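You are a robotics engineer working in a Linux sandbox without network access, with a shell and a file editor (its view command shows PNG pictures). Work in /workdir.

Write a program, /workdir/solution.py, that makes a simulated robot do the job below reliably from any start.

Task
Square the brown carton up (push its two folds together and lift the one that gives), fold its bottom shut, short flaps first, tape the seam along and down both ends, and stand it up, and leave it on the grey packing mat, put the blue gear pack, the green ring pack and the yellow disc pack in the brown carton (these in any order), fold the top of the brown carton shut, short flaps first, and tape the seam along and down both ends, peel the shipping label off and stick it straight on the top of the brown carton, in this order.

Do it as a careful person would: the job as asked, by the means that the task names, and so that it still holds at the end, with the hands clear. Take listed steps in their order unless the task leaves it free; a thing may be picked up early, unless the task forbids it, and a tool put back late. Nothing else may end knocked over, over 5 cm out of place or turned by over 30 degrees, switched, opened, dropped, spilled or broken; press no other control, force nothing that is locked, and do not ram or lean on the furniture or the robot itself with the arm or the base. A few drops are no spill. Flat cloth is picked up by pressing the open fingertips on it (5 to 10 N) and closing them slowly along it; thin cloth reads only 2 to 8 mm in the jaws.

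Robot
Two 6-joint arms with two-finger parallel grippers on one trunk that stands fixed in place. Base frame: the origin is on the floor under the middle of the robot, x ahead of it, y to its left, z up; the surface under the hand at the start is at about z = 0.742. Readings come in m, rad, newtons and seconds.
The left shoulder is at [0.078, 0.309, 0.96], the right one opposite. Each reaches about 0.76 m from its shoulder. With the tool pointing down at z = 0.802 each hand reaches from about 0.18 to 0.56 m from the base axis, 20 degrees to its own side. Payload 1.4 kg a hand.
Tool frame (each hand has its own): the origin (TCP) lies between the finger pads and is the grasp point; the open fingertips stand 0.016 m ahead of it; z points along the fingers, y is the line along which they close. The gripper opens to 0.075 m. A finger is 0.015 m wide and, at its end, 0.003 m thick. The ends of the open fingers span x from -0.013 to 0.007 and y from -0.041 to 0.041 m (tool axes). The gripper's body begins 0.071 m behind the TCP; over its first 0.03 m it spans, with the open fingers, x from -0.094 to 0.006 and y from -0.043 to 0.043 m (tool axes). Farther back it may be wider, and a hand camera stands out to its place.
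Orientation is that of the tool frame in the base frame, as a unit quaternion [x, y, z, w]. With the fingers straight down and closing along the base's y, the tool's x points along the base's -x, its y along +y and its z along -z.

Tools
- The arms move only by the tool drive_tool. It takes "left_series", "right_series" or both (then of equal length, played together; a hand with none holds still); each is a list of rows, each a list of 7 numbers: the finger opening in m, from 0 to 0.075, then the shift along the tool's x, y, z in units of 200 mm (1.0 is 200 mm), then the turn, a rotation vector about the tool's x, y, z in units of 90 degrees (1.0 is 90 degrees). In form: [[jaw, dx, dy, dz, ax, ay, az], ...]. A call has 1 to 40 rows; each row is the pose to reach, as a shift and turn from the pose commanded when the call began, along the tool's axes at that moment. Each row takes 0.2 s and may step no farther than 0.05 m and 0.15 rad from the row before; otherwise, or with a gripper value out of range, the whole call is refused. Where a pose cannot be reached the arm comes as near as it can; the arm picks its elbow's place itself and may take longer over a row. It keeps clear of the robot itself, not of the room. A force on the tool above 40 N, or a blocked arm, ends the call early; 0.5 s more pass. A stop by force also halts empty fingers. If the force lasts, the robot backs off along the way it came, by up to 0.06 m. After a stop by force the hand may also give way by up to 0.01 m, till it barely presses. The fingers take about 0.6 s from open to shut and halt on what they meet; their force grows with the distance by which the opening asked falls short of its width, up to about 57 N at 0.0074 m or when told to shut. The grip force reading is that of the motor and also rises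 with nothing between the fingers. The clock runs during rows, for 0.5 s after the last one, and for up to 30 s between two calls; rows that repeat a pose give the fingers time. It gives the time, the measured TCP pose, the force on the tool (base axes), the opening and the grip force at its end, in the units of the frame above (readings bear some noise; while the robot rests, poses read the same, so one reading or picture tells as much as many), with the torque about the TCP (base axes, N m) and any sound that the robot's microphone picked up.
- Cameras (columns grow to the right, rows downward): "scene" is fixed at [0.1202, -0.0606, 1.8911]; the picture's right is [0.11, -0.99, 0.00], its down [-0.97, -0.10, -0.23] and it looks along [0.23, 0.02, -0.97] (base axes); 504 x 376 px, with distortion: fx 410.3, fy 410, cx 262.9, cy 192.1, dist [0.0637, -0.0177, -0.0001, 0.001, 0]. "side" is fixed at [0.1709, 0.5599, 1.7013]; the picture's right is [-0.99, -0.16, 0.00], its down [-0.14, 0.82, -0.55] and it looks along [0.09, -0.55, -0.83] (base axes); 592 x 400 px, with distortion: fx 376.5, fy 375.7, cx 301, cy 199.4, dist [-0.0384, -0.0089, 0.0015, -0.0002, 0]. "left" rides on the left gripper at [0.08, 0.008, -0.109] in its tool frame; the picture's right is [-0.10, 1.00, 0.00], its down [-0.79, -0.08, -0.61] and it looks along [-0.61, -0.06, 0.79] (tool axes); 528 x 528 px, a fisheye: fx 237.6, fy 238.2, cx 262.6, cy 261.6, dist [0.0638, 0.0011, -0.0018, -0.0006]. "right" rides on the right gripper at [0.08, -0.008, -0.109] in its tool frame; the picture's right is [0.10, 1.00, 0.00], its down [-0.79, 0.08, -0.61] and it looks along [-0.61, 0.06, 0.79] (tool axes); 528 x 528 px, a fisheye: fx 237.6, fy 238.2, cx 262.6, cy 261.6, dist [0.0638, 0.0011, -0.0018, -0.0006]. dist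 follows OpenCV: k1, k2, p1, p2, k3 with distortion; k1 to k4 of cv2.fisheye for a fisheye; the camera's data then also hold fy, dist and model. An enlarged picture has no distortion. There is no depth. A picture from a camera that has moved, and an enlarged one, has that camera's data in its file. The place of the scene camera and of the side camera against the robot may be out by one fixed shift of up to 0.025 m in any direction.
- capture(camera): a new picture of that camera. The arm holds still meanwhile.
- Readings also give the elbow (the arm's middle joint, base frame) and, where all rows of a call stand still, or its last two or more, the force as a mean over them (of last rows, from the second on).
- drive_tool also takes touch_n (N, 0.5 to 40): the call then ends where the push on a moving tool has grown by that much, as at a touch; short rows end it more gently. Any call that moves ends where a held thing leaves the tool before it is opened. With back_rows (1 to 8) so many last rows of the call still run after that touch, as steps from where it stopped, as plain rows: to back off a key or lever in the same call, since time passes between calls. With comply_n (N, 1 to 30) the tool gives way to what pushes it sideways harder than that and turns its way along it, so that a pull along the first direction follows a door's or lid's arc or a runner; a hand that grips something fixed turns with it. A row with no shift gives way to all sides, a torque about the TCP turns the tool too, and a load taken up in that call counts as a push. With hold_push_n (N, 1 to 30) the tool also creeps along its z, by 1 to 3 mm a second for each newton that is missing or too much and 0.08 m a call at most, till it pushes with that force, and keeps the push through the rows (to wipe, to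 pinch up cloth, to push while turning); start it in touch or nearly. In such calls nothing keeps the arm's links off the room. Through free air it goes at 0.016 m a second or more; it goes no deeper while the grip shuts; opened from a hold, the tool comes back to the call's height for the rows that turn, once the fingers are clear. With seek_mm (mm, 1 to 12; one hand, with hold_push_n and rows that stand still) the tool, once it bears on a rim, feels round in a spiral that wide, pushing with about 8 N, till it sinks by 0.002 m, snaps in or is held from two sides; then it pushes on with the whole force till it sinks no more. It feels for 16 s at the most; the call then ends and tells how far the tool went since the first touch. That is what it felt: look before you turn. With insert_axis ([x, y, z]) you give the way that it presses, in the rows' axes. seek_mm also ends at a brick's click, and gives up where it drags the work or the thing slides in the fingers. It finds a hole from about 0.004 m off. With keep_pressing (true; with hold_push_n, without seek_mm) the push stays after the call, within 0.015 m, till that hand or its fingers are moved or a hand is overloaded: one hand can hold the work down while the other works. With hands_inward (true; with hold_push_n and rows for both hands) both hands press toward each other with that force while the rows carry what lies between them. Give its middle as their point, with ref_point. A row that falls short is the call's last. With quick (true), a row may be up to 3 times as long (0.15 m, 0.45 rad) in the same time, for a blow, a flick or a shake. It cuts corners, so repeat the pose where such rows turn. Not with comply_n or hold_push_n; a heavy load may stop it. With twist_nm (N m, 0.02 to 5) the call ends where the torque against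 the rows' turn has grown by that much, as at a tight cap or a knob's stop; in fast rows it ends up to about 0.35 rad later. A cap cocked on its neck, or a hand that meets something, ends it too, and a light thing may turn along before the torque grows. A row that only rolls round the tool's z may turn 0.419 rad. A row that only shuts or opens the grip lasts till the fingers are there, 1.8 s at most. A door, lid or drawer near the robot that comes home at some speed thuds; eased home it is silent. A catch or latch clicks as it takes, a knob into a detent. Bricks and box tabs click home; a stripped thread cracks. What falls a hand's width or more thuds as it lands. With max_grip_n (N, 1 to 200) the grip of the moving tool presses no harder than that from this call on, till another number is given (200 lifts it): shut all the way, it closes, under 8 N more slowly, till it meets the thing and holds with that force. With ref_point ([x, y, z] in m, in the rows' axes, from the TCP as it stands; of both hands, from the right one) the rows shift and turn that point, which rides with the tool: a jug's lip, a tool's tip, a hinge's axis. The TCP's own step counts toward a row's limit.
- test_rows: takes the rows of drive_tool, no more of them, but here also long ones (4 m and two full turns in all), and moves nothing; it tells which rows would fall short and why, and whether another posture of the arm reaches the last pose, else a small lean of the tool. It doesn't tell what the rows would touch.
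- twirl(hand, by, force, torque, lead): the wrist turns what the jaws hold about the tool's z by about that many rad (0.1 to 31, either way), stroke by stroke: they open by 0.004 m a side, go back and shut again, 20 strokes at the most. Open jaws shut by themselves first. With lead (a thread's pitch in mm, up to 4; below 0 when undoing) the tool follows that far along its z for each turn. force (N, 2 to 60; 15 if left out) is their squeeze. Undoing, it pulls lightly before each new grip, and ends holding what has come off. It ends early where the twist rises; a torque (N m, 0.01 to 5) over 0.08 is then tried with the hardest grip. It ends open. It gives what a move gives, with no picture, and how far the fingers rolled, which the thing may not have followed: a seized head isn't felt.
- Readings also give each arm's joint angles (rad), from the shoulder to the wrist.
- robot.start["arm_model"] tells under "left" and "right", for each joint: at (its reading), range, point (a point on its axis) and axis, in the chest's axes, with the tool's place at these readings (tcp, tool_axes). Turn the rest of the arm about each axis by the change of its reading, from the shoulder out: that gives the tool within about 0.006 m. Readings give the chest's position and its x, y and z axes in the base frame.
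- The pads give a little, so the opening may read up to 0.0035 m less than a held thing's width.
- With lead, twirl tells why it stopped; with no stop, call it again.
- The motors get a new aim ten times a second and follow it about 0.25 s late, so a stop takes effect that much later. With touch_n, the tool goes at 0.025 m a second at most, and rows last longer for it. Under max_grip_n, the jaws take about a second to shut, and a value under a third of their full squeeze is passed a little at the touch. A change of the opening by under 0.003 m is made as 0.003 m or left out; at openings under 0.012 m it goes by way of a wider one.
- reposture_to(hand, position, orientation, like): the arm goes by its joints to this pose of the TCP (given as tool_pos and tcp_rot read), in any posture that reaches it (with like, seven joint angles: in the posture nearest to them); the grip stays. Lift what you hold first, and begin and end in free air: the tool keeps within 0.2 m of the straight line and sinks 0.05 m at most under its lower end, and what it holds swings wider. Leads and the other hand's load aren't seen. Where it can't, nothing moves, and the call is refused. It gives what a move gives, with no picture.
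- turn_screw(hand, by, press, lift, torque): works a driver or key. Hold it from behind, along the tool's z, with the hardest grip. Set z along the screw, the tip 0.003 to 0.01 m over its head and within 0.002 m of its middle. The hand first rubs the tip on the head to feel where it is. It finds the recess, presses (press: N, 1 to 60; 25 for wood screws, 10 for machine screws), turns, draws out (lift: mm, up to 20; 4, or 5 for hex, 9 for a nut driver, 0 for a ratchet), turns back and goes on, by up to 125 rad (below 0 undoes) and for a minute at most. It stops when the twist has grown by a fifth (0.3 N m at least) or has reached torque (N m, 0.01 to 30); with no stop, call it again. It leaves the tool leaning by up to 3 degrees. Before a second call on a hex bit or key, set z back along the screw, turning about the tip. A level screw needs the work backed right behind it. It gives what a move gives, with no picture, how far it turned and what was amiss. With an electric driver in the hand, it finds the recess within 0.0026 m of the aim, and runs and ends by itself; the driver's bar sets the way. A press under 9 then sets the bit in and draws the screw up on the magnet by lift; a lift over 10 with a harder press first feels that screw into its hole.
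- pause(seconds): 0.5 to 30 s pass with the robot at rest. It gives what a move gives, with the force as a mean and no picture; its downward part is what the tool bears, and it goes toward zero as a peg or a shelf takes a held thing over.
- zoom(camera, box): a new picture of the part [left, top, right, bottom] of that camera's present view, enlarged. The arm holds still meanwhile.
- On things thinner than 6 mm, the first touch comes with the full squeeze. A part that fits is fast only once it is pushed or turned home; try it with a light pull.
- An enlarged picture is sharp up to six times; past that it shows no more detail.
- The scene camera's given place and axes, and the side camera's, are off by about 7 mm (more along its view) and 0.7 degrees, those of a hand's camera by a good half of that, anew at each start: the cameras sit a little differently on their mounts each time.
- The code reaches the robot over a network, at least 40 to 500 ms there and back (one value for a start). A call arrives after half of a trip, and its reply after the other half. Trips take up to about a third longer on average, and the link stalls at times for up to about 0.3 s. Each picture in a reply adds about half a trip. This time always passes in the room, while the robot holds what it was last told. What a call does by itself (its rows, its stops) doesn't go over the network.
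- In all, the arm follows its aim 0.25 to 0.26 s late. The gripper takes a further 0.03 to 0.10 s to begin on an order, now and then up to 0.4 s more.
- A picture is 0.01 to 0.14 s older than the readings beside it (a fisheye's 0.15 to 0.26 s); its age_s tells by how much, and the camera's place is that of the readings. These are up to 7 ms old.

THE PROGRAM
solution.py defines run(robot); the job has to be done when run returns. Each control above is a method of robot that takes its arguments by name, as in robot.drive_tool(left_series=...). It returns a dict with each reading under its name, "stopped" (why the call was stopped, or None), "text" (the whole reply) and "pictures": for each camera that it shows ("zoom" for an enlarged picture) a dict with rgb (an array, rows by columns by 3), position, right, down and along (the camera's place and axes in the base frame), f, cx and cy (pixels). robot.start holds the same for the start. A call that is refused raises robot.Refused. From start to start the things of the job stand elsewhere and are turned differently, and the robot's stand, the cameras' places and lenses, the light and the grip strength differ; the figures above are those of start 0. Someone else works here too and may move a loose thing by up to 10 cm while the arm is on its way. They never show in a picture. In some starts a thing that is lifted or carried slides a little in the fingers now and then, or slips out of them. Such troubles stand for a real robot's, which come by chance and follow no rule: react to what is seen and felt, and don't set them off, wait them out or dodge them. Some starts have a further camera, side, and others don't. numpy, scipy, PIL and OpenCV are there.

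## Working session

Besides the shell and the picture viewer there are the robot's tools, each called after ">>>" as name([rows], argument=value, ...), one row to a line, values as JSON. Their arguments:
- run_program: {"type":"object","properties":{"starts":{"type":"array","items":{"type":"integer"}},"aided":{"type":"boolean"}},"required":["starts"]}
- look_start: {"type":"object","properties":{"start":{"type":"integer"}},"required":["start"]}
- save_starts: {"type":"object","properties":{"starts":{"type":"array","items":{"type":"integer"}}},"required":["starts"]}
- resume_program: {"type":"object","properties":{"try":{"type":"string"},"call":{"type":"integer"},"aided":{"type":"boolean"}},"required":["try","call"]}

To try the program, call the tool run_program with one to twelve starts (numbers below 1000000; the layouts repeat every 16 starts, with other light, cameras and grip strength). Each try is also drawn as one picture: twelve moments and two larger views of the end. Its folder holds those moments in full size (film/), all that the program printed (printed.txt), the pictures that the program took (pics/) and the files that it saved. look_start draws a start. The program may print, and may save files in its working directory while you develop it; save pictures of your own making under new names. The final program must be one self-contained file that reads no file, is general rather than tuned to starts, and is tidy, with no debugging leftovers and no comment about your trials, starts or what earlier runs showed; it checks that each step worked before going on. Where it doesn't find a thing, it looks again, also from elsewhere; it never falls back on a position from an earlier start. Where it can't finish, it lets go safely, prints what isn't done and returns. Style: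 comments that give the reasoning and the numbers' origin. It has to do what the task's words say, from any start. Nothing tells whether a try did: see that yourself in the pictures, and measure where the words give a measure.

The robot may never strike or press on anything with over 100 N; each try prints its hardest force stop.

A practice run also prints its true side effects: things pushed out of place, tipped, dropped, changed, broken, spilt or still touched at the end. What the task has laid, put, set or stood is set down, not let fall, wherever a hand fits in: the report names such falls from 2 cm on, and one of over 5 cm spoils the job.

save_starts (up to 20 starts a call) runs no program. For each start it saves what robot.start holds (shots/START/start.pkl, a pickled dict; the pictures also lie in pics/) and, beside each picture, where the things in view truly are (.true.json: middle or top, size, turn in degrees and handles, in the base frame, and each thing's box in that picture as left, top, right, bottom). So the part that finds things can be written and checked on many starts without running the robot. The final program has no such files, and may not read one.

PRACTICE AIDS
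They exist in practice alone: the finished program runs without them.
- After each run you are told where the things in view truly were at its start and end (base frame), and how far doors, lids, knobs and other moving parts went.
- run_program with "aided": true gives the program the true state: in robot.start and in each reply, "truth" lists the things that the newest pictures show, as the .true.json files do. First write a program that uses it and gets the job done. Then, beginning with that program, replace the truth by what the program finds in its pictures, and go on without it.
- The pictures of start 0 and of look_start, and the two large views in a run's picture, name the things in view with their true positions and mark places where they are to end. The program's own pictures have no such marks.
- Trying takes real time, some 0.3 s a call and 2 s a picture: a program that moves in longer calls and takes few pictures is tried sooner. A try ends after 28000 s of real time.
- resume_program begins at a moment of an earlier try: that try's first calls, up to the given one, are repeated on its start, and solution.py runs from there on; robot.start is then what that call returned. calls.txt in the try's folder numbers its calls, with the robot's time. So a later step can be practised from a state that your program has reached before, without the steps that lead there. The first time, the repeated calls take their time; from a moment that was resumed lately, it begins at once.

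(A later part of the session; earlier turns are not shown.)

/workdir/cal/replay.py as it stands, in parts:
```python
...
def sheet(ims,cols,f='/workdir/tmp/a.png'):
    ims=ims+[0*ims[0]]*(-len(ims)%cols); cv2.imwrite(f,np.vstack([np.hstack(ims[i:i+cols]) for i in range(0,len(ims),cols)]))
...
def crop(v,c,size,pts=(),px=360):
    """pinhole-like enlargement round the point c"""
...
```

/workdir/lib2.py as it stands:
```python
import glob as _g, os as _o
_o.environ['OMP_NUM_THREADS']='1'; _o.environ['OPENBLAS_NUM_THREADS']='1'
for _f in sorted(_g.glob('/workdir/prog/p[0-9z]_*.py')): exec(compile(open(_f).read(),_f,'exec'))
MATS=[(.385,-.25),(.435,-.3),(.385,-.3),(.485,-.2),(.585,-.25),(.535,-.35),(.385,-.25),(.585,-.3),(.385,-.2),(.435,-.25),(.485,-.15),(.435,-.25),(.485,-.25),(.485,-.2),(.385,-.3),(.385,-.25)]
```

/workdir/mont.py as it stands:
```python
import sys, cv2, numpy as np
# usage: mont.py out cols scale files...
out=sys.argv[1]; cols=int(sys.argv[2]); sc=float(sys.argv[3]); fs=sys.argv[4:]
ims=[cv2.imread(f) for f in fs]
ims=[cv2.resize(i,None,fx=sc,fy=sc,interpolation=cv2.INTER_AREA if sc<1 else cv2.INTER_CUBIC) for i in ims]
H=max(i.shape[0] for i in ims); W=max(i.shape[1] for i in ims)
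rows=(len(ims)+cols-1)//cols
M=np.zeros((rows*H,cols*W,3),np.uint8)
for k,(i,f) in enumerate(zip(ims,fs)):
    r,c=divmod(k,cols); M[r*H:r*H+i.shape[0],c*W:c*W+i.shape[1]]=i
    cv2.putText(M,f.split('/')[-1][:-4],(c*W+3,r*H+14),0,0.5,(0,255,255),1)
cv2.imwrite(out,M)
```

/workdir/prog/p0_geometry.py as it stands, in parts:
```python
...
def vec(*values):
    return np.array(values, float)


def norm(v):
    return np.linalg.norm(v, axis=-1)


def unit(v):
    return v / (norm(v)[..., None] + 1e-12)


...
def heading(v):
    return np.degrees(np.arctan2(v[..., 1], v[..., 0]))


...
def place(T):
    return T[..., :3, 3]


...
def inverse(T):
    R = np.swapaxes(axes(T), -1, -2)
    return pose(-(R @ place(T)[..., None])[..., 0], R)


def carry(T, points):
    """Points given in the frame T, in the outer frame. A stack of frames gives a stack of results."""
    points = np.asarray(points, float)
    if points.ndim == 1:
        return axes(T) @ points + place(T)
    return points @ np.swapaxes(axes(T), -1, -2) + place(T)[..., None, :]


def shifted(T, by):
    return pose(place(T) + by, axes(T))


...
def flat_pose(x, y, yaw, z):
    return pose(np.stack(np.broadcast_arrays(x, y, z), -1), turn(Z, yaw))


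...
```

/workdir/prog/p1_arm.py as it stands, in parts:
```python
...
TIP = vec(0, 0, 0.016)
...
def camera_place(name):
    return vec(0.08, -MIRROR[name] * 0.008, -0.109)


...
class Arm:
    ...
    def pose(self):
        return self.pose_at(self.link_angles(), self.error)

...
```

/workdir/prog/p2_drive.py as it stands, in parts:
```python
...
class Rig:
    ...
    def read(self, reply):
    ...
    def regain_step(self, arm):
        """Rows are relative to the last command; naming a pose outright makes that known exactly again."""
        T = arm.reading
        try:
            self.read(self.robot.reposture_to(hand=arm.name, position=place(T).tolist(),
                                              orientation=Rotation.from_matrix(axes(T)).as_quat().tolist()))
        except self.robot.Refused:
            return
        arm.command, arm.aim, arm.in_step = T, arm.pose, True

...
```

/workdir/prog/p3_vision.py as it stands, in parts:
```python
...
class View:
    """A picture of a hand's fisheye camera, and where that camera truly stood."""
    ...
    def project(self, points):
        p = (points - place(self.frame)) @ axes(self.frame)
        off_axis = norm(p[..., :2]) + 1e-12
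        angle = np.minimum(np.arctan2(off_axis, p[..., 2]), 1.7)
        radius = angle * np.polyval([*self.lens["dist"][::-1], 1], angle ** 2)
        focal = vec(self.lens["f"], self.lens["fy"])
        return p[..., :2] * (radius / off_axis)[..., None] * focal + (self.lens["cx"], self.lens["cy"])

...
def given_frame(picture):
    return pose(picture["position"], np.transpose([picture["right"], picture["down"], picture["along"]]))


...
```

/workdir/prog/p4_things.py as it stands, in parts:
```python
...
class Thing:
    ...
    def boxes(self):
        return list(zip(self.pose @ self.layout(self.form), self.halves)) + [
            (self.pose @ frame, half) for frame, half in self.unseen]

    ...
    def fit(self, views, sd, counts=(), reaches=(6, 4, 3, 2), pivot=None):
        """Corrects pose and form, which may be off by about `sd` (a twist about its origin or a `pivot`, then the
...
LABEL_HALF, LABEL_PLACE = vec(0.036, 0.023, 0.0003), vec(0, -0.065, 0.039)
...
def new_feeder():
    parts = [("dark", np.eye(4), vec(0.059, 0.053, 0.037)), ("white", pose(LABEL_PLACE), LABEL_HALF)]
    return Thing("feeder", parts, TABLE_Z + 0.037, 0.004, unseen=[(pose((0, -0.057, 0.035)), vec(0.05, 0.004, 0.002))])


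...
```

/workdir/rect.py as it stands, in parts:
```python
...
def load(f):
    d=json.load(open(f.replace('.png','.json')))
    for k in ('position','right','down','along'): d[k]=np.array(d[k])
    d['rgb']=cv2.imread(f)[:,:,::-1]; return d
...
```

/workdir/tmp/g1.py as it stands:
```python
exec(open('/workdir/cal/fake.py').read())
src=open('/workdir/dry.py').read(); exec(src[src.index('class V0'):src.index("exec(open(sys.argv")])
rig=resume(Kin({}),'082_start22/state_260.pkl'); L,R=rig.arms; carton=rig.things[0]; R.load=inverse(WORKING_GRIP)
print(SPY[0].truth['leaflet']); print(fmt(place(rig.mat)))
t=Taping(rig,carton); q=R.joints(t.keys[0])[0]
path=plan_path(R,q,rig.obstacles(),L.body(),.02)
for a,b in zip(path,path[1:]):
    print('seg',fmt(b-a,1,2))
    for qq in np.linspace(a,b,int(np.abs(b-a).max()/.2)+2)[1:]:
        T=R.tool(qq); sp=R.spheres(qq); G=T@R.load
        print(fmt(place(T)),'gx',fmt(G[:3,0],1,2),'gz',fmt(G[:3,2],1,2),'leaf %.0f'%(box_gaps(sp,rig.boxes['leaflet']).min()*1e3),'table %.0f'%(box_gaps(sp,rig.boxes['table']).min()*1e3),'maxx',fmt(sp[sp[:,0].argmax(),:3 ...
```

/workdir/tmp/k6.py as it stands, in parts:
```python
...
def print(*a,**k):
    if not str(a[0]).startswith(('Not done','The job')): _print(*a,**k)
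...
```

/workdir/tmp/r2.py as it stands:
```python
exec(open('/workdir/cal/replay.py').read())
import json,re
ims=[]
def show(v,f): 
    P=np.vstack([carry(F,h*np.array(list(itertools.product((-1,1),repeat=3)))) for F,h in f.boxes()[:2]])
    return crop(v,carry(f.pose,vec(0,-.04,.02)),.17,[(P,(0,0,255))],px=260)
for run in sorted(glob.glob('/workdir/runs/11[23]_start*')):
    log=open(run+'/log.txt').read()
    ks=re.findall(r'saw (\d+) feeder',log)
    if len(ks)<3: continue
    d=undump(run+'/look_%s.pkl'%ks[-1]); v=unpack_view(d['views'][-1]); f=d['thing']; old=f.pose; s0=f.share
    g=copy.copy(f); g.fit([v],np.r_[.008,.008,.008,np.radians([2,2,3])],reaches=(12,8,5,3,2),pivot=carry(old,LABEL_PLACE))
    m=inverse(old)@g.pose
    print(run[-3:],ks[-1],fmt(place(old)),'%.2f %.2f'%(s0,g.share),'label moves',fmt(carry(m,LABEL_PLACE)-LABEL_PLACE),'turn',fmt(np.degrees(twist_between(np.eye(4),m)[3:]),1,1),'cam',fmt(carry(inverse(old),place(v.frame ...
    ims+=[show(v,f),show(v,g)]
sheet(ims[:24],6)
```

View /workdir/tmp/a.png

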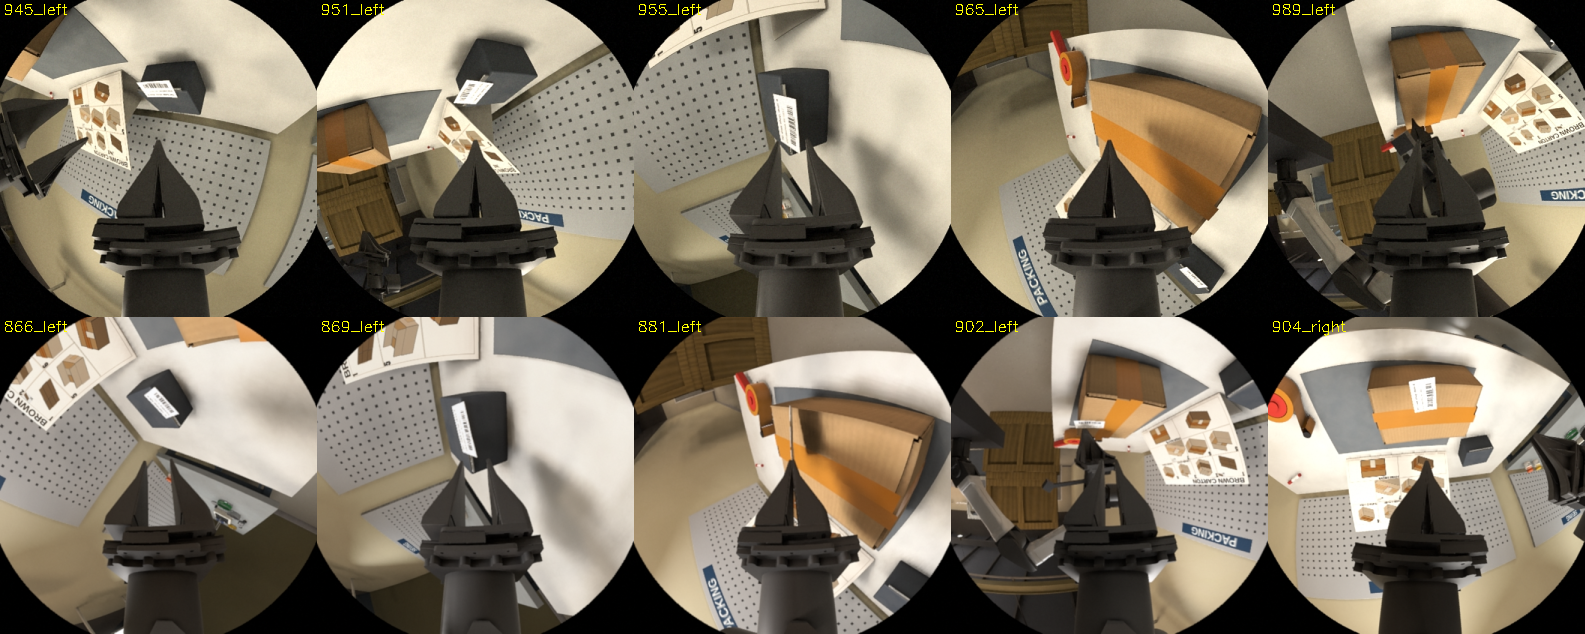

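```bash
cd /workdir; sed -i 's/11\[23\]_start/113_start/' tmp/r2.py; python3 tmp/r2.py
```

```text
112 873 [553 102 777] 0.69 0.70 label moves [-0 1 -0] turn [0.1 0.1 0.1] cam [78 -154 79]
114 698 [610 -36 778] 0.74 0.75 label moves [-0 0 -0] turn [0.1 0.0 -0.0] cam [79 -163 77]
116 873 [744 98 779] 0.77 0.77 label moves [0 -0 0] turn [0.1 -0.2 0.0] cam [62 -164 58]
117 763 [696 -38 779] 0.69 0.70 label moves [0 -0 0] turn [0.1 -0.1 0.1] cam [64 -168 64]
118 690 [611 52 779] 0.77 0.75 label moves [0 -1 0] turn [0.2 -0.4 -0.0] cam [79 -164 81]
119 878 [809 14 775] 0.74 0.73 label moves [-0 0 -0] turn [-0.0 0.1 -0.1] cam [89 -163 79]
120 834 [541 126 780] 0.84 0.85 label moves [0 -1 0] turn [0.0 -0.2 -0.1] cam [63 -176 61]
122 785 [721 71 780] 0.76 0.74 label moves [0 -0 0] turn [0.1 -0.1 -0.1] cam [81 -163 85]
125 695 [629 178 778] 0.82 0.81 label moves [0 0 -0] turn [0.1 0.0 0.1] cam [-63 -159 88]
126 670 [578 9 778] 0.68 0.68 label moves [0 0 -0] turn [0.1 -0.0 0.0] cam [-152 -108 37]
127 723 [642 2 779] 0.66 0.66 label moves [-0 -0 0] turn [-0.0 0.0 -0.1] cam [-160 -120 37]
```

View /workdir/tmp/a.png

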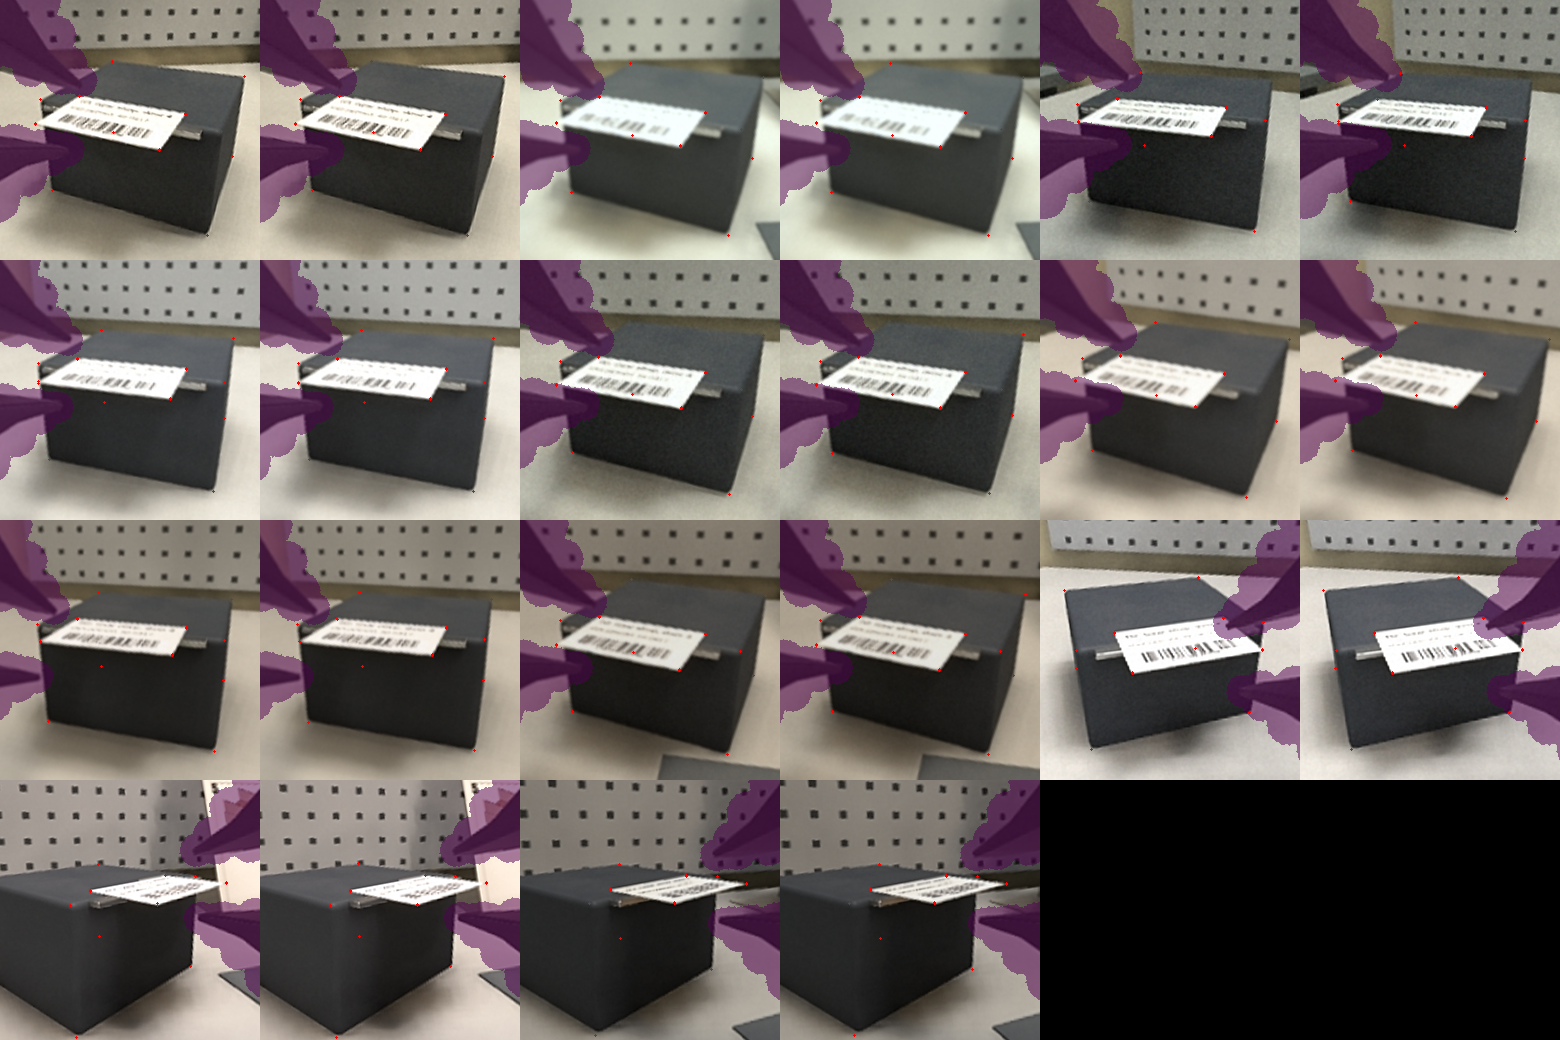

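```bash
cd /workdir; cat > tmp/r3.py <<'E'
exec(open('/workdir/cal/replay.py').read())
import json
ims=[]
def show(v,f,t): 
    P=np.vstack([carry(F,h*np.array(list(itertools.product((-1,1),repeat=3)))) for F,h in f.boxes()[:2]])
    o=crop(v,carry(f.pose,vec(0,-.06,.02)),.2,[(P,(0,0,255))],px=300); cv2.putText(o,t,(3,290),0,.5,(0,255,255),1); return o
for run,pic,lab,yaw in [(135,'955_left',(.747,.015),-85),(135,'1008_left',(.747,.015),-85),(135,'1029_left',(.747,.015),-85),(135,'1045_left',(.747,.015),-85),(132,'869_left',(.686,.073),-78)]:
    b='/workdir/runs/114_start%d/pics/%s'%(run,pic); p=json.load(open(b+'.json')); p['rgb']=cv2.imread(b+'.png')[...,::-1].copy()
    F=given_frame({k:np.array(x) if k in('position','right','down','along') else x for k,x in p.items()}); v=View(p,F); v.shown[240:,170:360]=0
    T0=flat_pose(*lab,yaw,.777)@pose(-LABEL_PLACE*(1,1,0)); best=[]
    rng=np.random.default_rng(0)
    for k in range(25):
        f=new_feeder(); f.pose=shifted(T0,rng.normal(0,.012,3)); f.fit([v],np.r_[.02,.02,.02,np.radians([4,4,5])],reaches=(20,14,10,7,5,3,2)); best.append((f.share,f.pose))
    f.share,f.pose=max(best,key=lambda x:x[0]); L=f.pose@pose(LABEL_PLACE)
    R=np.array([[-.10,1,0],[-.79,-.08,-.61],[-.61,-.06,.79]]).T; u,_,w=np.linalg.svd(R); tool=F@inverse(pose(camera_place('left'),u@w))
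    m=inverse(L)@tool
    print(run,pic,'%.2f'%f.share,'seen label at',fmt(place(L)),'tilt',fmt(np.degrees(L[:2,2]),1,1),'yaw %.0f'%heading(L[:3,0]),'| tip+40 in label',fmt(carry(m,TIP+.04*Z)),'z',fmt(m[:3,2],1,2),'reading tip',fmt(carry(tool,TIP+.04*Z)))
    ims.append(show(v,f,pic))
sheet(ims,5)
E
python3 tmp/r3.py; for s in 116 119; do grep -B3 -A12 "plan . peel\|peeled" runs/113_start$s/log.txt | cut -c1-150 | head -24; done
```

```text
135 955_left 0.61 seen label at [736 -1 825] tilt [2.5 -0.2] yaw -85 | tip+40 in label [-10 1 -11] z [-0.02 0.91 -0.40] reading tip [736 9 815]
135 1008_left 0.79 seen label at [738 1 820] tilt [1.0 -0.7] yaw -85 | tip+40 in label [-14 1 -4] z [-0.05 0.90 -0.43] reading tip [738 15 817]
135 1029_left 0.76 seen label at [738 1 821] tilt [1.0 -0.5] yaw -85 | tip+40 in label [-12 3 -1] z [-0.02 0.90 -0.44] reading tip [740 14 820]
135 1045_left 0.81 seen label at [740 3 824] tilt [0.8 -0.4] yaw -85 | tip+40 in label [-7 2 5] z [0.01 0.88 -0.47] reading tip [741 10 829]
132 869_left 0.64 seen label at [685 76 830] tilt [-0.3 2.7] yaw -78 | tip+40 in label [-1 -10 -8] z [0.03 0.90 -0.43] reading tip [675 74 822]
   fits [0.63 0.27 0.33 0.20 0.63 0.24 0.25 0.13]
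  saw 870 feeder 0.63 [743 96 778] yaw -77.8 [] moved [-2 1 -1] [0.0 0.1 0.2]
  saw 873 feeder 0.77 [744 98 779] yaw -76.6 [] moved [0 2 1] [-0.4 -0.9 1.1]
== peeled at call 880, t 1644, real 2347
  saw 883 carton 0.43 [502 -170 794] yaw -85.0 [93 88 91 95 91 95 90 90 91] moved [0 1 -2] [0.0 0.1 0.3]
      err [-0.2 1.7 -0.1] 0.5 bbf=90 fbf=90 lbf=90 rbf=90 btf=90 ftf=90 ltf=92 rtf=93 bw=93 lw=87 rw=87
   label push [-0.0 -0.0 -8.0]
  saw 909 carton 0.80 [502 -171 796] yaw -85.0 [92 88 91 95 91 95 90 90 91] moved [1 -1 1] [-0.1 0.2 0.0]
      err [0.4 0.1 1.0] 0.5 bbf=90 fbf=90 lbf=90 rbf=90 btf=90 ftf=90 ltf=92 rtf=93 bw=93 lw=87 rw=87
   white area 0.99
  saw 912 carton 0.80 [502 -171 796] yaw -85.0 [92 88 91 95 91 95 90 90 91] moved [0 0 0] [0.0 0.0 0.0]
      err [0.4 0.1 1.0] 0.5 bbf=90 fbf=90 lbf=90 rbf=90 btf=90 ftf=90 ltf=92 rtf=93 bw=93 lw=87 rw=87
== stick the label on at call 912, t 1722, real 2433
== leave the carton on the mat at call 912, t 1722, real 2433
  saw 914 gun 0.86 [446 -563 770] yaw 52.1 [] moved [1 1 0] [0.1 -0.2 0.9]
  saw 916 gun 0.61 [444 -562 771] yaw 52.2 [] moved [-2 1 0] [-0.3 0.1 0.1]
== tape the top at call 873, t 1702, real 2419
  saw 875 feeder 0.79 [812 19 777] yaw -84.1 [] moved [0 5 -0] [0.3 -0.1 0.8]
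  saw 878 feeder 0.74 [809 14 775] yaw -84.9 [] moved [-3 -5 -2] [0.0 0.2 -0.8]
== peeled at call 885, t 1729, real 2447
  saw 888 carton 0.82 [506 -214 795] yaw -83.4 [92 87 91 92 92 95 98 90 88] moved [-0 1 -0] [0.1 -0.2 -0.1]
      err [0.2 1.8 1.0] -0.1 bbf=90 fbf=90 lbf=90 rbf=90 btf=90 ftf=90 ltf=92 rtf=93 bw=93 lw=87 rw=87
   label push [-0.0 -0.0 -8.0]
  saw 914 carton 0.80 [506 -216 796] yaw -83.3 [93 88 91 91 92 95 98 90 88] moved [-0 -2 1] [0.1 0.1 0.1]
      err [-0.3 0.7 1.7] 0.0 bbf=90 fbf=90 lbf=90 rbf=90 btf=90 ftf=90 ltf=92 rtf=93 bw=93 lw=87 rw=87
   white area 1.03
  saw 917 carton 0.80 [506 -216 796] yaw -83.3 [93 88 91 91 92 95 98 90 88] moved [0 0 0] [0.0 0.0 0.0]
      err [-0.3 0.7 1.7] 0.0 bbf=90 fbf=90 lbf=90 rbf=90 btf=90 ftf=90 ltf=92 rtf=93 bw=93 lw=87 rw=87
== stick the label on at call 917, t 1810, real 2539
== leave the carton on the mat at call 917, t 1810, real 2539
  saw 919 gun 0.88 [425 -628 771] yaw 27.5 [] moved [0 -1 1] [0.0 -0.3 0.7]
  saw 921 gun 0.55 [427 -628 772] yaw 27.3 [] moved [2 0 2] [0.1 -0.0 -0.2]
```

View /workdir/tmp/a.png

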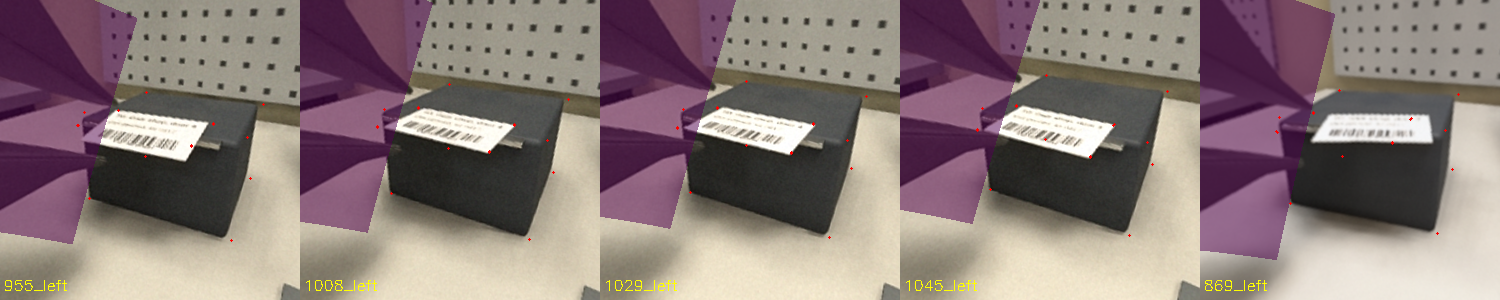

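```bash
cd /workdir; cat > tmp/r4.py <<'E'
exec(open('/workdir/cal/replay.py').read())
import json,re
run=sys.argv[1]; c=vec(*map(float,sys.argv[2:4]),.815); ims=[]
fs=sorted(glob.glob('/workdir/runs/%s/pics/*.json'%run),key=lambda f:int(f.split('/')[-1].split('_')[0]))
for f in fs:
    p=json.load(open(f))
    if p.get('model')!='fisheye': continue
    F=given_frame({k:np.array(x) if k in('position','right','down','along') else x for k,x in p.items()})
    d=c-place(F)
    if norm(d)>.42 or unit(d)@F[:3,2]<.5: continue
    p['rgb']=cv2.imread(f[:-5]+'.png')[...,::-1].copy(); v=View(p,F); u=v.project(c)
    if u[1]>250 and abs(u[0]-263)<110: continue
    o=crop(v,c,.19,px=190); cv2.putText(o,f.split('/')[-1][:-5],(3,14),0,.45,(0,255,255),1); ims.append(o)
print(len(ims)); ims=[ims[int(k)] for k in np.linspace(0,len(ims)-1,min(len(ims),32))]
sheet(ims,8)
E
python3 tmp/r4.py 114_start132 .70 .075; sed -n '/^class Thing/,/    def fit(/p' prog/p4_things.py
```

```text
24
class Thing:
    """A rigid thing. `parts` are its boxes: colour, pose in the thing's frame, half sizes. `unseen` are more
    boxes, which count only for keeping clear; `spheres` stand for it while it is carried."""

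    def __init__(self, name, parts, rest_z, spacing=0.006, unseen=(), mass=0, spheres=None):
        self.name, self.rest_z, self.unseen, self.mass, self.spheres = name, rest_z, unseen, mass, spheres
        self.colours, self.local, self.halves = (np.array(column) for column in zip(*parts))
        self.edges = box_edges(self.halves, spacing)
        self.pose, self.form = None, np.zeros(0)        # `form` holds the angles of what can move in it
        self.share = 0                                  # of its outline that fitted at the last look
        self.rest = np.eye(4)                           # how it lies, if a fall has turned it out of its flat pose
        self.screens = []                               # boxes that may hide a part of it from the cameras

    def layout(self, form):
        return self.local

    def frames(self, x):
        """The poses of its boxes, for a twist from where it is thought to be, followed by a form."""
        return nudged(self.pose, x[..., :6])[..., None, :, :] @ self.layout(x[..., 6:])

    def boxes(self):
        return list(zip(self.pose @ self.layout(self.form), self.halves)) + [
            (self.pose @ frame, half) for frame, half in self.unseen]

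    def corners(self):
        signs = np.array(list(itertools.product((-1, 1), repeat=3)))
        return np.vstack([carry(frame, signs * half) for frame, half in self.boxes()])

    def outline(self, view, frames):
        """The visible edges beyond which the camera sees the room, another colour or something well behind."""
        part, local, along, one, two = self.edges
        eye, R = place(view.frame), axes(frames)[part]
        points, first, second = (np.einsum("nij,nj->ni", R, v) for v in (local, one, two))
        points += place(frames)[part]
        rim = ((eye - points) * first).sum(1) * ((eye - points) * second).sum(1) < 0
        part, local, along, one, two, points, first, second = (
            column[rim] for column in (*self.edges, points, first, second))
        inside, outside = (cast(eye, points + way * (first + second), frames, self.halves) for way in (-5e-4, 5e-4))
        distance = norm(points - eye)
        alone = np.isinf(outside.min(0)) | (self.colours[outside.argmin(0)] != self.colours[part])
        keep = ((1 - inside.min(0)) * distance < 0.004) & (alone | ((outside.min(0) - 1) * distance > 0.015))
        if self.screens:
            keep &= cast(eye, points, *map(np.array, zip(*self.screens))).min(0) > 1
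        colours, alone = self.colours[part[keep]], alone[keep]

        def accept(log_inside, log_outside):
            good = np.zeros(log_inside.shape[:-1], bool)
            for colour in set(colours):
                mine = colours == colour
                good[mine] = view.coloured(log_inside[mine], colour, pale=True) & ~(
                    alone[mine, None] & view.coloured(log_outside[mine], colour))
            return good

        return part[keep], local[keep], along[keep], (one + two)[keep], accept

    def likeness(self, views, spread, rng):
        """A score for guesses: the rays through the thing that show its colour, less those that don't."""
        corners = self.corners()
        points = rng.uniform(corners.min(0) - spread - 0.015, corners.max(0) + spread + 0.015, (300, 3))
        shown = [np.array([view.shows(points, colour) for colour in self.colours]) for view in views]
        rays = np.arange(len(points))
        most = max(sum((s[0] > 0).sum() for s in shown), 20)

        def score(guesses):
            total = 0
            for view, colours in zip(views, shown):
                depth = cast(place(view.frame), points, self.frames(guesses), self.halves)
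                total = total + (colours[depth.argmin(-2), rays] * np.isfinite(depth.min(-2))).sum(-1)
            return total / most

        return lambda guesses: np.concatenate([score(g) for g in np.array_split(guesses, len(guesses) // 100 + 1)])

    def fit(self, views, sd, counts=(), reaches=(6, 4, 3, 2), pivot=None):
```

View /workdir/tmp/a.png

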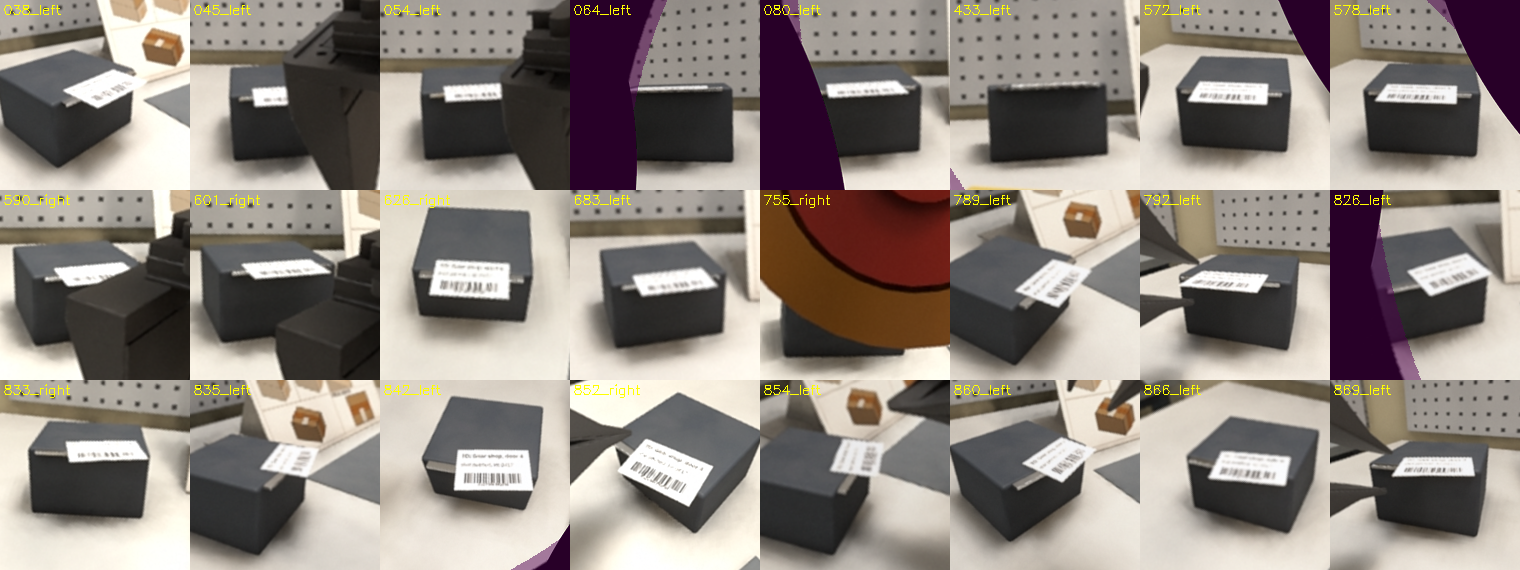

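```bash
cd /workdir; sed -i "s/for run,pic,lab,yaw in \[.*/for run,pic,lab,yaw in [(132,'792_left',(.686,.073),-78)]:/" tmp/r3.py; python3 tmp/r3.py; ls -t exp | head -12 | tr '\n' ' '; grep -l -i "label" exp/*.py | tr '\n' ' '; cat exp/g1.py; sed -n '/^def report/,/^def [a-z]/p' prog/pz_dev.py | cut -c1-210; grep -n -A3 "^def slope" prog/p*.py; sed -n '/^def match/,/^def refine/p' prog/p3_vision.py; sed -n '/^COLOURS/,/^class View/p' prog/p3_vision.py | head -20; sed -n '/    def coloured/,/    def shows/p' prog/p3_vision.py
```

```text
132 792_left 0.86 seen label at [685 76 824] tilt [-2.2 2.1] yaw -77 | tip+40 in label [-1 -14 -2] z [0.03 0.90 -0.43] reading tip [671 74 822]
h3.py h2.py g1.py h1.py g3.py g2.py f14.py f13.py f11.py f12.py f10.py f9.py exp/f5.py exp/f6.py exp/f7.py exp/h1.py def run(robot):
    global LEVEL; LEVEL=1; TRACE[:]=[6,'b','t']; to_file(); STOP[0]=99; capped()
    spy = Spy(robot)
    try: Job(spy).work()
    except Enough as e: print('END', e)
    except Exception:
        import traceback; print('END', traceback.format_exc()[-600:])
    print('END real %.0f cpu %.0f'%(_time.time()-SPY[0].t0,_time.process_time()))
def report(rig, thing, views, before):
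    s = SPY[0]
    if getattr(s, 'fake', 0): return
    dump(dict(views=[pack_view(v) for v in views], thing=thing, before=before, truth=s.truth, mat=rig.mat), 'look_%d.pkl' % s.n)
    note('  saw', s.n, thing.name, '%.2f' % thing.share, fmt(place(thing.pose)), 'yaw %.1f' % heading(thing.pose[:3, 0]), fmt(thing.form, 1), 'moved', fmt(place(thing.pose) - place(before[0])), fmt(np.degrees(t
    t = s.truth.get('brown carton')
    if t and thing.name == 'carton':
        F = thing.pose @ thing.layout(thing.form); p = carry(to_model(rig), vec(*t['centre'])); d = place(F[[0, 2]]) - p; k = norm(d).argmin()
        note('      err', fmt(d[k], n=1), '%.1f' % wrap(thing.yaw - heading(rig.mat[:3, 0]) - t['yaw'], 180), angles())
def true_pose(rig, name, k='centre'):
prog/p0_geometry.py:138:def slope(function, x, step=1e-5):
prog/p0_geometry.py-139-    """Derivative of a function of a vector, with the vector's index last."""
prog/p0_geometry.py-140-    here = function(x)
prog/p0_geometry.py-141-    return np.stack([(function(x + step * d) - here) / step for d in np.eye(len(x))], -1)
def match(view, outline, frames, reach):
    """The edges found near an outline (part, place in it, pixel, normal), and the parts of all that were sought."""
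    part, local, along, outward, accept = outline(view, frames)
    points = np.einsum("nij,nj->ni", axes(frames)[part], local) + place(frames)[part]
    along, outward = (np.einsum("nij,nj->ni", axes(frames)[part], d) for d in (along, outward))
    pixels, normal, found = view.edges(points, along, outward, reach, accept)
    return (part[found], local[found], pixels[found], normal[found]), part[view.sees(points)]


def refine(views, frames, outline, x, mean, cov, reaches):
COLOURS = {"card": ((0.11, 0.34), (0.17, 0.56), (-2.4, 9)),
           "blue": ((-0.9, -0.17), (-0.9, -0.15), (-2.4, 9)),
           "green": ((-1.0, -0.2), (0.05, 0.7), (-2.4, 9)),
           "yellow": ((-0.12, 0.3), (0.62, 2.0), (-2.4, 9)),
           "orange": ((0.32, 0.75), (0.55, 1.4), (-2.4, 9)),
           "red": ((0.55, 1.8), (-0.15, 0.5), (-2.4, 9)),
           "dark": ((-0.2, 0.1), (-0.25, 0.15), (-9, -0.72)),
           "white": ((-0.15, 0.15), (-0.2, 0.2), (-0.5, 9))}
MAT_TINT = vec(-0.04, -0.05)


class View:
    def coloured(self, log, colour, pale=False):
        """Which pixels have the colour. With `pale`, a strong colour may be washed out by its gloss."""
        low, high = np.transpose(COLOURS[colour])
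        if pale and colour not in ("card", "dark", "white"):
            low[:2], high[:2] = np.minimum(low, 0.4 * low)[:2], np.maximum(high, 0.4 * high)[:2]
        values = np.concatenate([self.tint(log), log.max(-1, keepdims=True) - self.light], -1)
        # An overexposed channel is in truth brighter than it reads, so a ratio may be larger, too.
        glare = np.concatenate([log[..., :2] > math.log(246), log[..., :1] > 9], -1) * np.maximum(low, 0) * 0.6
        return ((values > low - glare) & (values < high)).all(-1)

    def shows(self, points, colour):
```

```bash
cd /workdir; Q=runs/114_start132/pics; ls $Q | grep png | awk -F_ '$1>=785 && $1<=836' | tr '\n' ' '; awk '$1>=722 && $1<=764' runs/114_start132/calls.txt | awk '{printf "%s:%s:%s ", $1,$2,substr($4,1,1)}'; python3 mont.py tmp/a.png 4 0.7 $(ls $Q | grep png | awk -F_ '$1>=792 && $1<=829' | sed "s#^#$Q/#"); cat exp/h1.py | cut -c1-220; for s in 128 130 129 131 137 139 133 134 140 141; do echo -n "$s:"; tail -130 runs/114_start$s/calls.txt | awk '{printf "%s", substr($4,1,1)}'; echo; done
```

```text
785_left.png 787_right.png 789_left.png 792_left.png 803_left.png 826_left.png 828_right.png 831_right.png 833_right.png 835_left.png 722:1472.8:d 723:1473.0:c 724:1476.1:d 725:1476.2:c 726:1478.7:d 727:1478.8:c 728:1485.4:d 729:1491.3:d 730:1491.5:c 731:1493.0:d 732:1494.1:d 733:1495.6:d 734:1496.6:d 735:1497.7:d 736:1499.4:d 737:1501.5:d 738:1503.3:d 739:1504.4:d 740:1510.8:d 741:1511.0:c 742:1513.0:d 743:1514.1:d 744:1515.5:d 745:1517.0:d 746:1521.1:d 747:1522.5:d 748:1524.0:d 749:1525.2:d 750:1526.9:d 751:1530.4:d 752:1532.0:d 753:1533.4:d 754:1539.1:d 755:1544.6:d 756:1547.4:d 757:1550.7:d 758:1554.2:d 759:1557.5:d 760:1561.3:d 761:1564.5:d 762:1570.0:d 763:1570.2:c 764:1574.7:d import json
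def run(robot):
    global LEVEL; LEVEL=1; TRACE[:]=[0]; to_file(); capped(3,900)
    spy = Spy(robot); job=Job(spy); me=np.array(robot.start['pictures']['scene']['position'])
    peel=any(norm(me-json.load(open('/workdir/runs/107_start%d/pics/000_scene.json'%s))['position'])<2e-3 for s in (90,94,95))
    try:
        if not peel:
            STOP[0]=5; spied('square_up',None); job.work(); job.look()
        else:
            STOP[0]=1; job.work(); rig=job.rig; c=copy.copy(job.carton); c.form=np.r_[90.,np.full(8,90)]; g=job.goal('upright'); c.lay(*place(g)[:2],-85.5,True); c.name='carton'
            rig.things.append(c); rig.park(rig.right); see(rig,job.feeder,[rig.left]); spied('Labelling.peel',None)
            L=first_of(lambda option: Labelling(rig, job.feeder, c, *option), list(itertools.product((0.6, 0.1), rig.arms)))
            old=Rig.send
            def send(s,*a):
                old(s,*a); print('       F',fmt(L.arm.force,1),'gap %.4f'%L.arm.gap)
            Rig.send=send; L.peel(); Rig.send=old
            rig.travel(L.arm,L.way[4]); take_view(rig,L.arm); look_from(rig,L.helper,carry(L.arm.pose,TIP+.04*np.vstack([np.eye(3),-np.eye(3)])),(.15,.25)); print('END',spy.truth['shipping label'],fmt(place(L.arm.pose)))
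    except Exception:
        import traceback; print('END', traceback.format_exc()[-600:])
    print('END real %.0f cpu %.0f'%(_time.time()-SPY[0].t0,_time.process_time()))
128:dcddddddcdddcddddddddddcdddddddddddddddddddddddddcddddddddddddddddcdddddddcdcdcdcdcddcddddddddddcdddddddddddddddddddddddcdcddcdcdd
130:cdddddddcdddcdddddddcdddddddddddddddddddddddddcddddddddddddddddcdddddddddcdcdcdcdcddcdddddddddddcdddddddddddddddddddddddcdcddcdcdd
129:cdcddddddcddcddddddcdddddddddddddddddddddddddcddddddddddddddddcdddddddcddcdcdcdcddcdddddddddddddcdddddddddddddddddddddddcdcddcdcdd
131:dddcdddddddddddddddddddddddddcddddddddddddddddcdddddddcdcdcdcdcdcdcdcddcdddddddcdddddddddddddddddddddddcdcddcdcdcdddddcddddddddcdd
137:dddddddddddddddddddcddddddddddddddddcdddddddcdcdcdcdcddcddddddddddddcdddddddddddddddddddddddcdcdcdcdcdcddcdcdcdddddddcdddddddddcdd
139:ddddddcdddddddddddddddddddddddddcddddddddddddddddcddddddddcdcdcdcdcddcddddddddcdddddddddddddddddddddddcdcddcdcdcdddddcdddddddddcdd
133:ddddddcdddddddddddddddddddddddddcddddddddddddddddcdddddddcdcdcdcdcddcdddddddddcdddddddddddddddddddddddcdcddcdcdcddddddcddddddddcdd
134:cdcdddddddcddcdddddcddddddddddddddddddddddddddcddddddddddddddddcdddddddcdcdcdcdcddcdddddddddddddcdddddddddddddddddddddddcdcddcdcdd
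140:cddddddddddddddddddddddddddcddddddddddddddddcddddddddcdcdcdcdcddcdddddddddddddcdddddddddddddddddddddddcdcddcdcdcddddddcddddddddcdd
141:cdddddddddddddddddddddddddcddddddddddddddddcddddddddcdcdcdcdcddcddddddddddcdddddddddddddddddddddddcdcddcdcdcddddddddcddddddddddcdd
```

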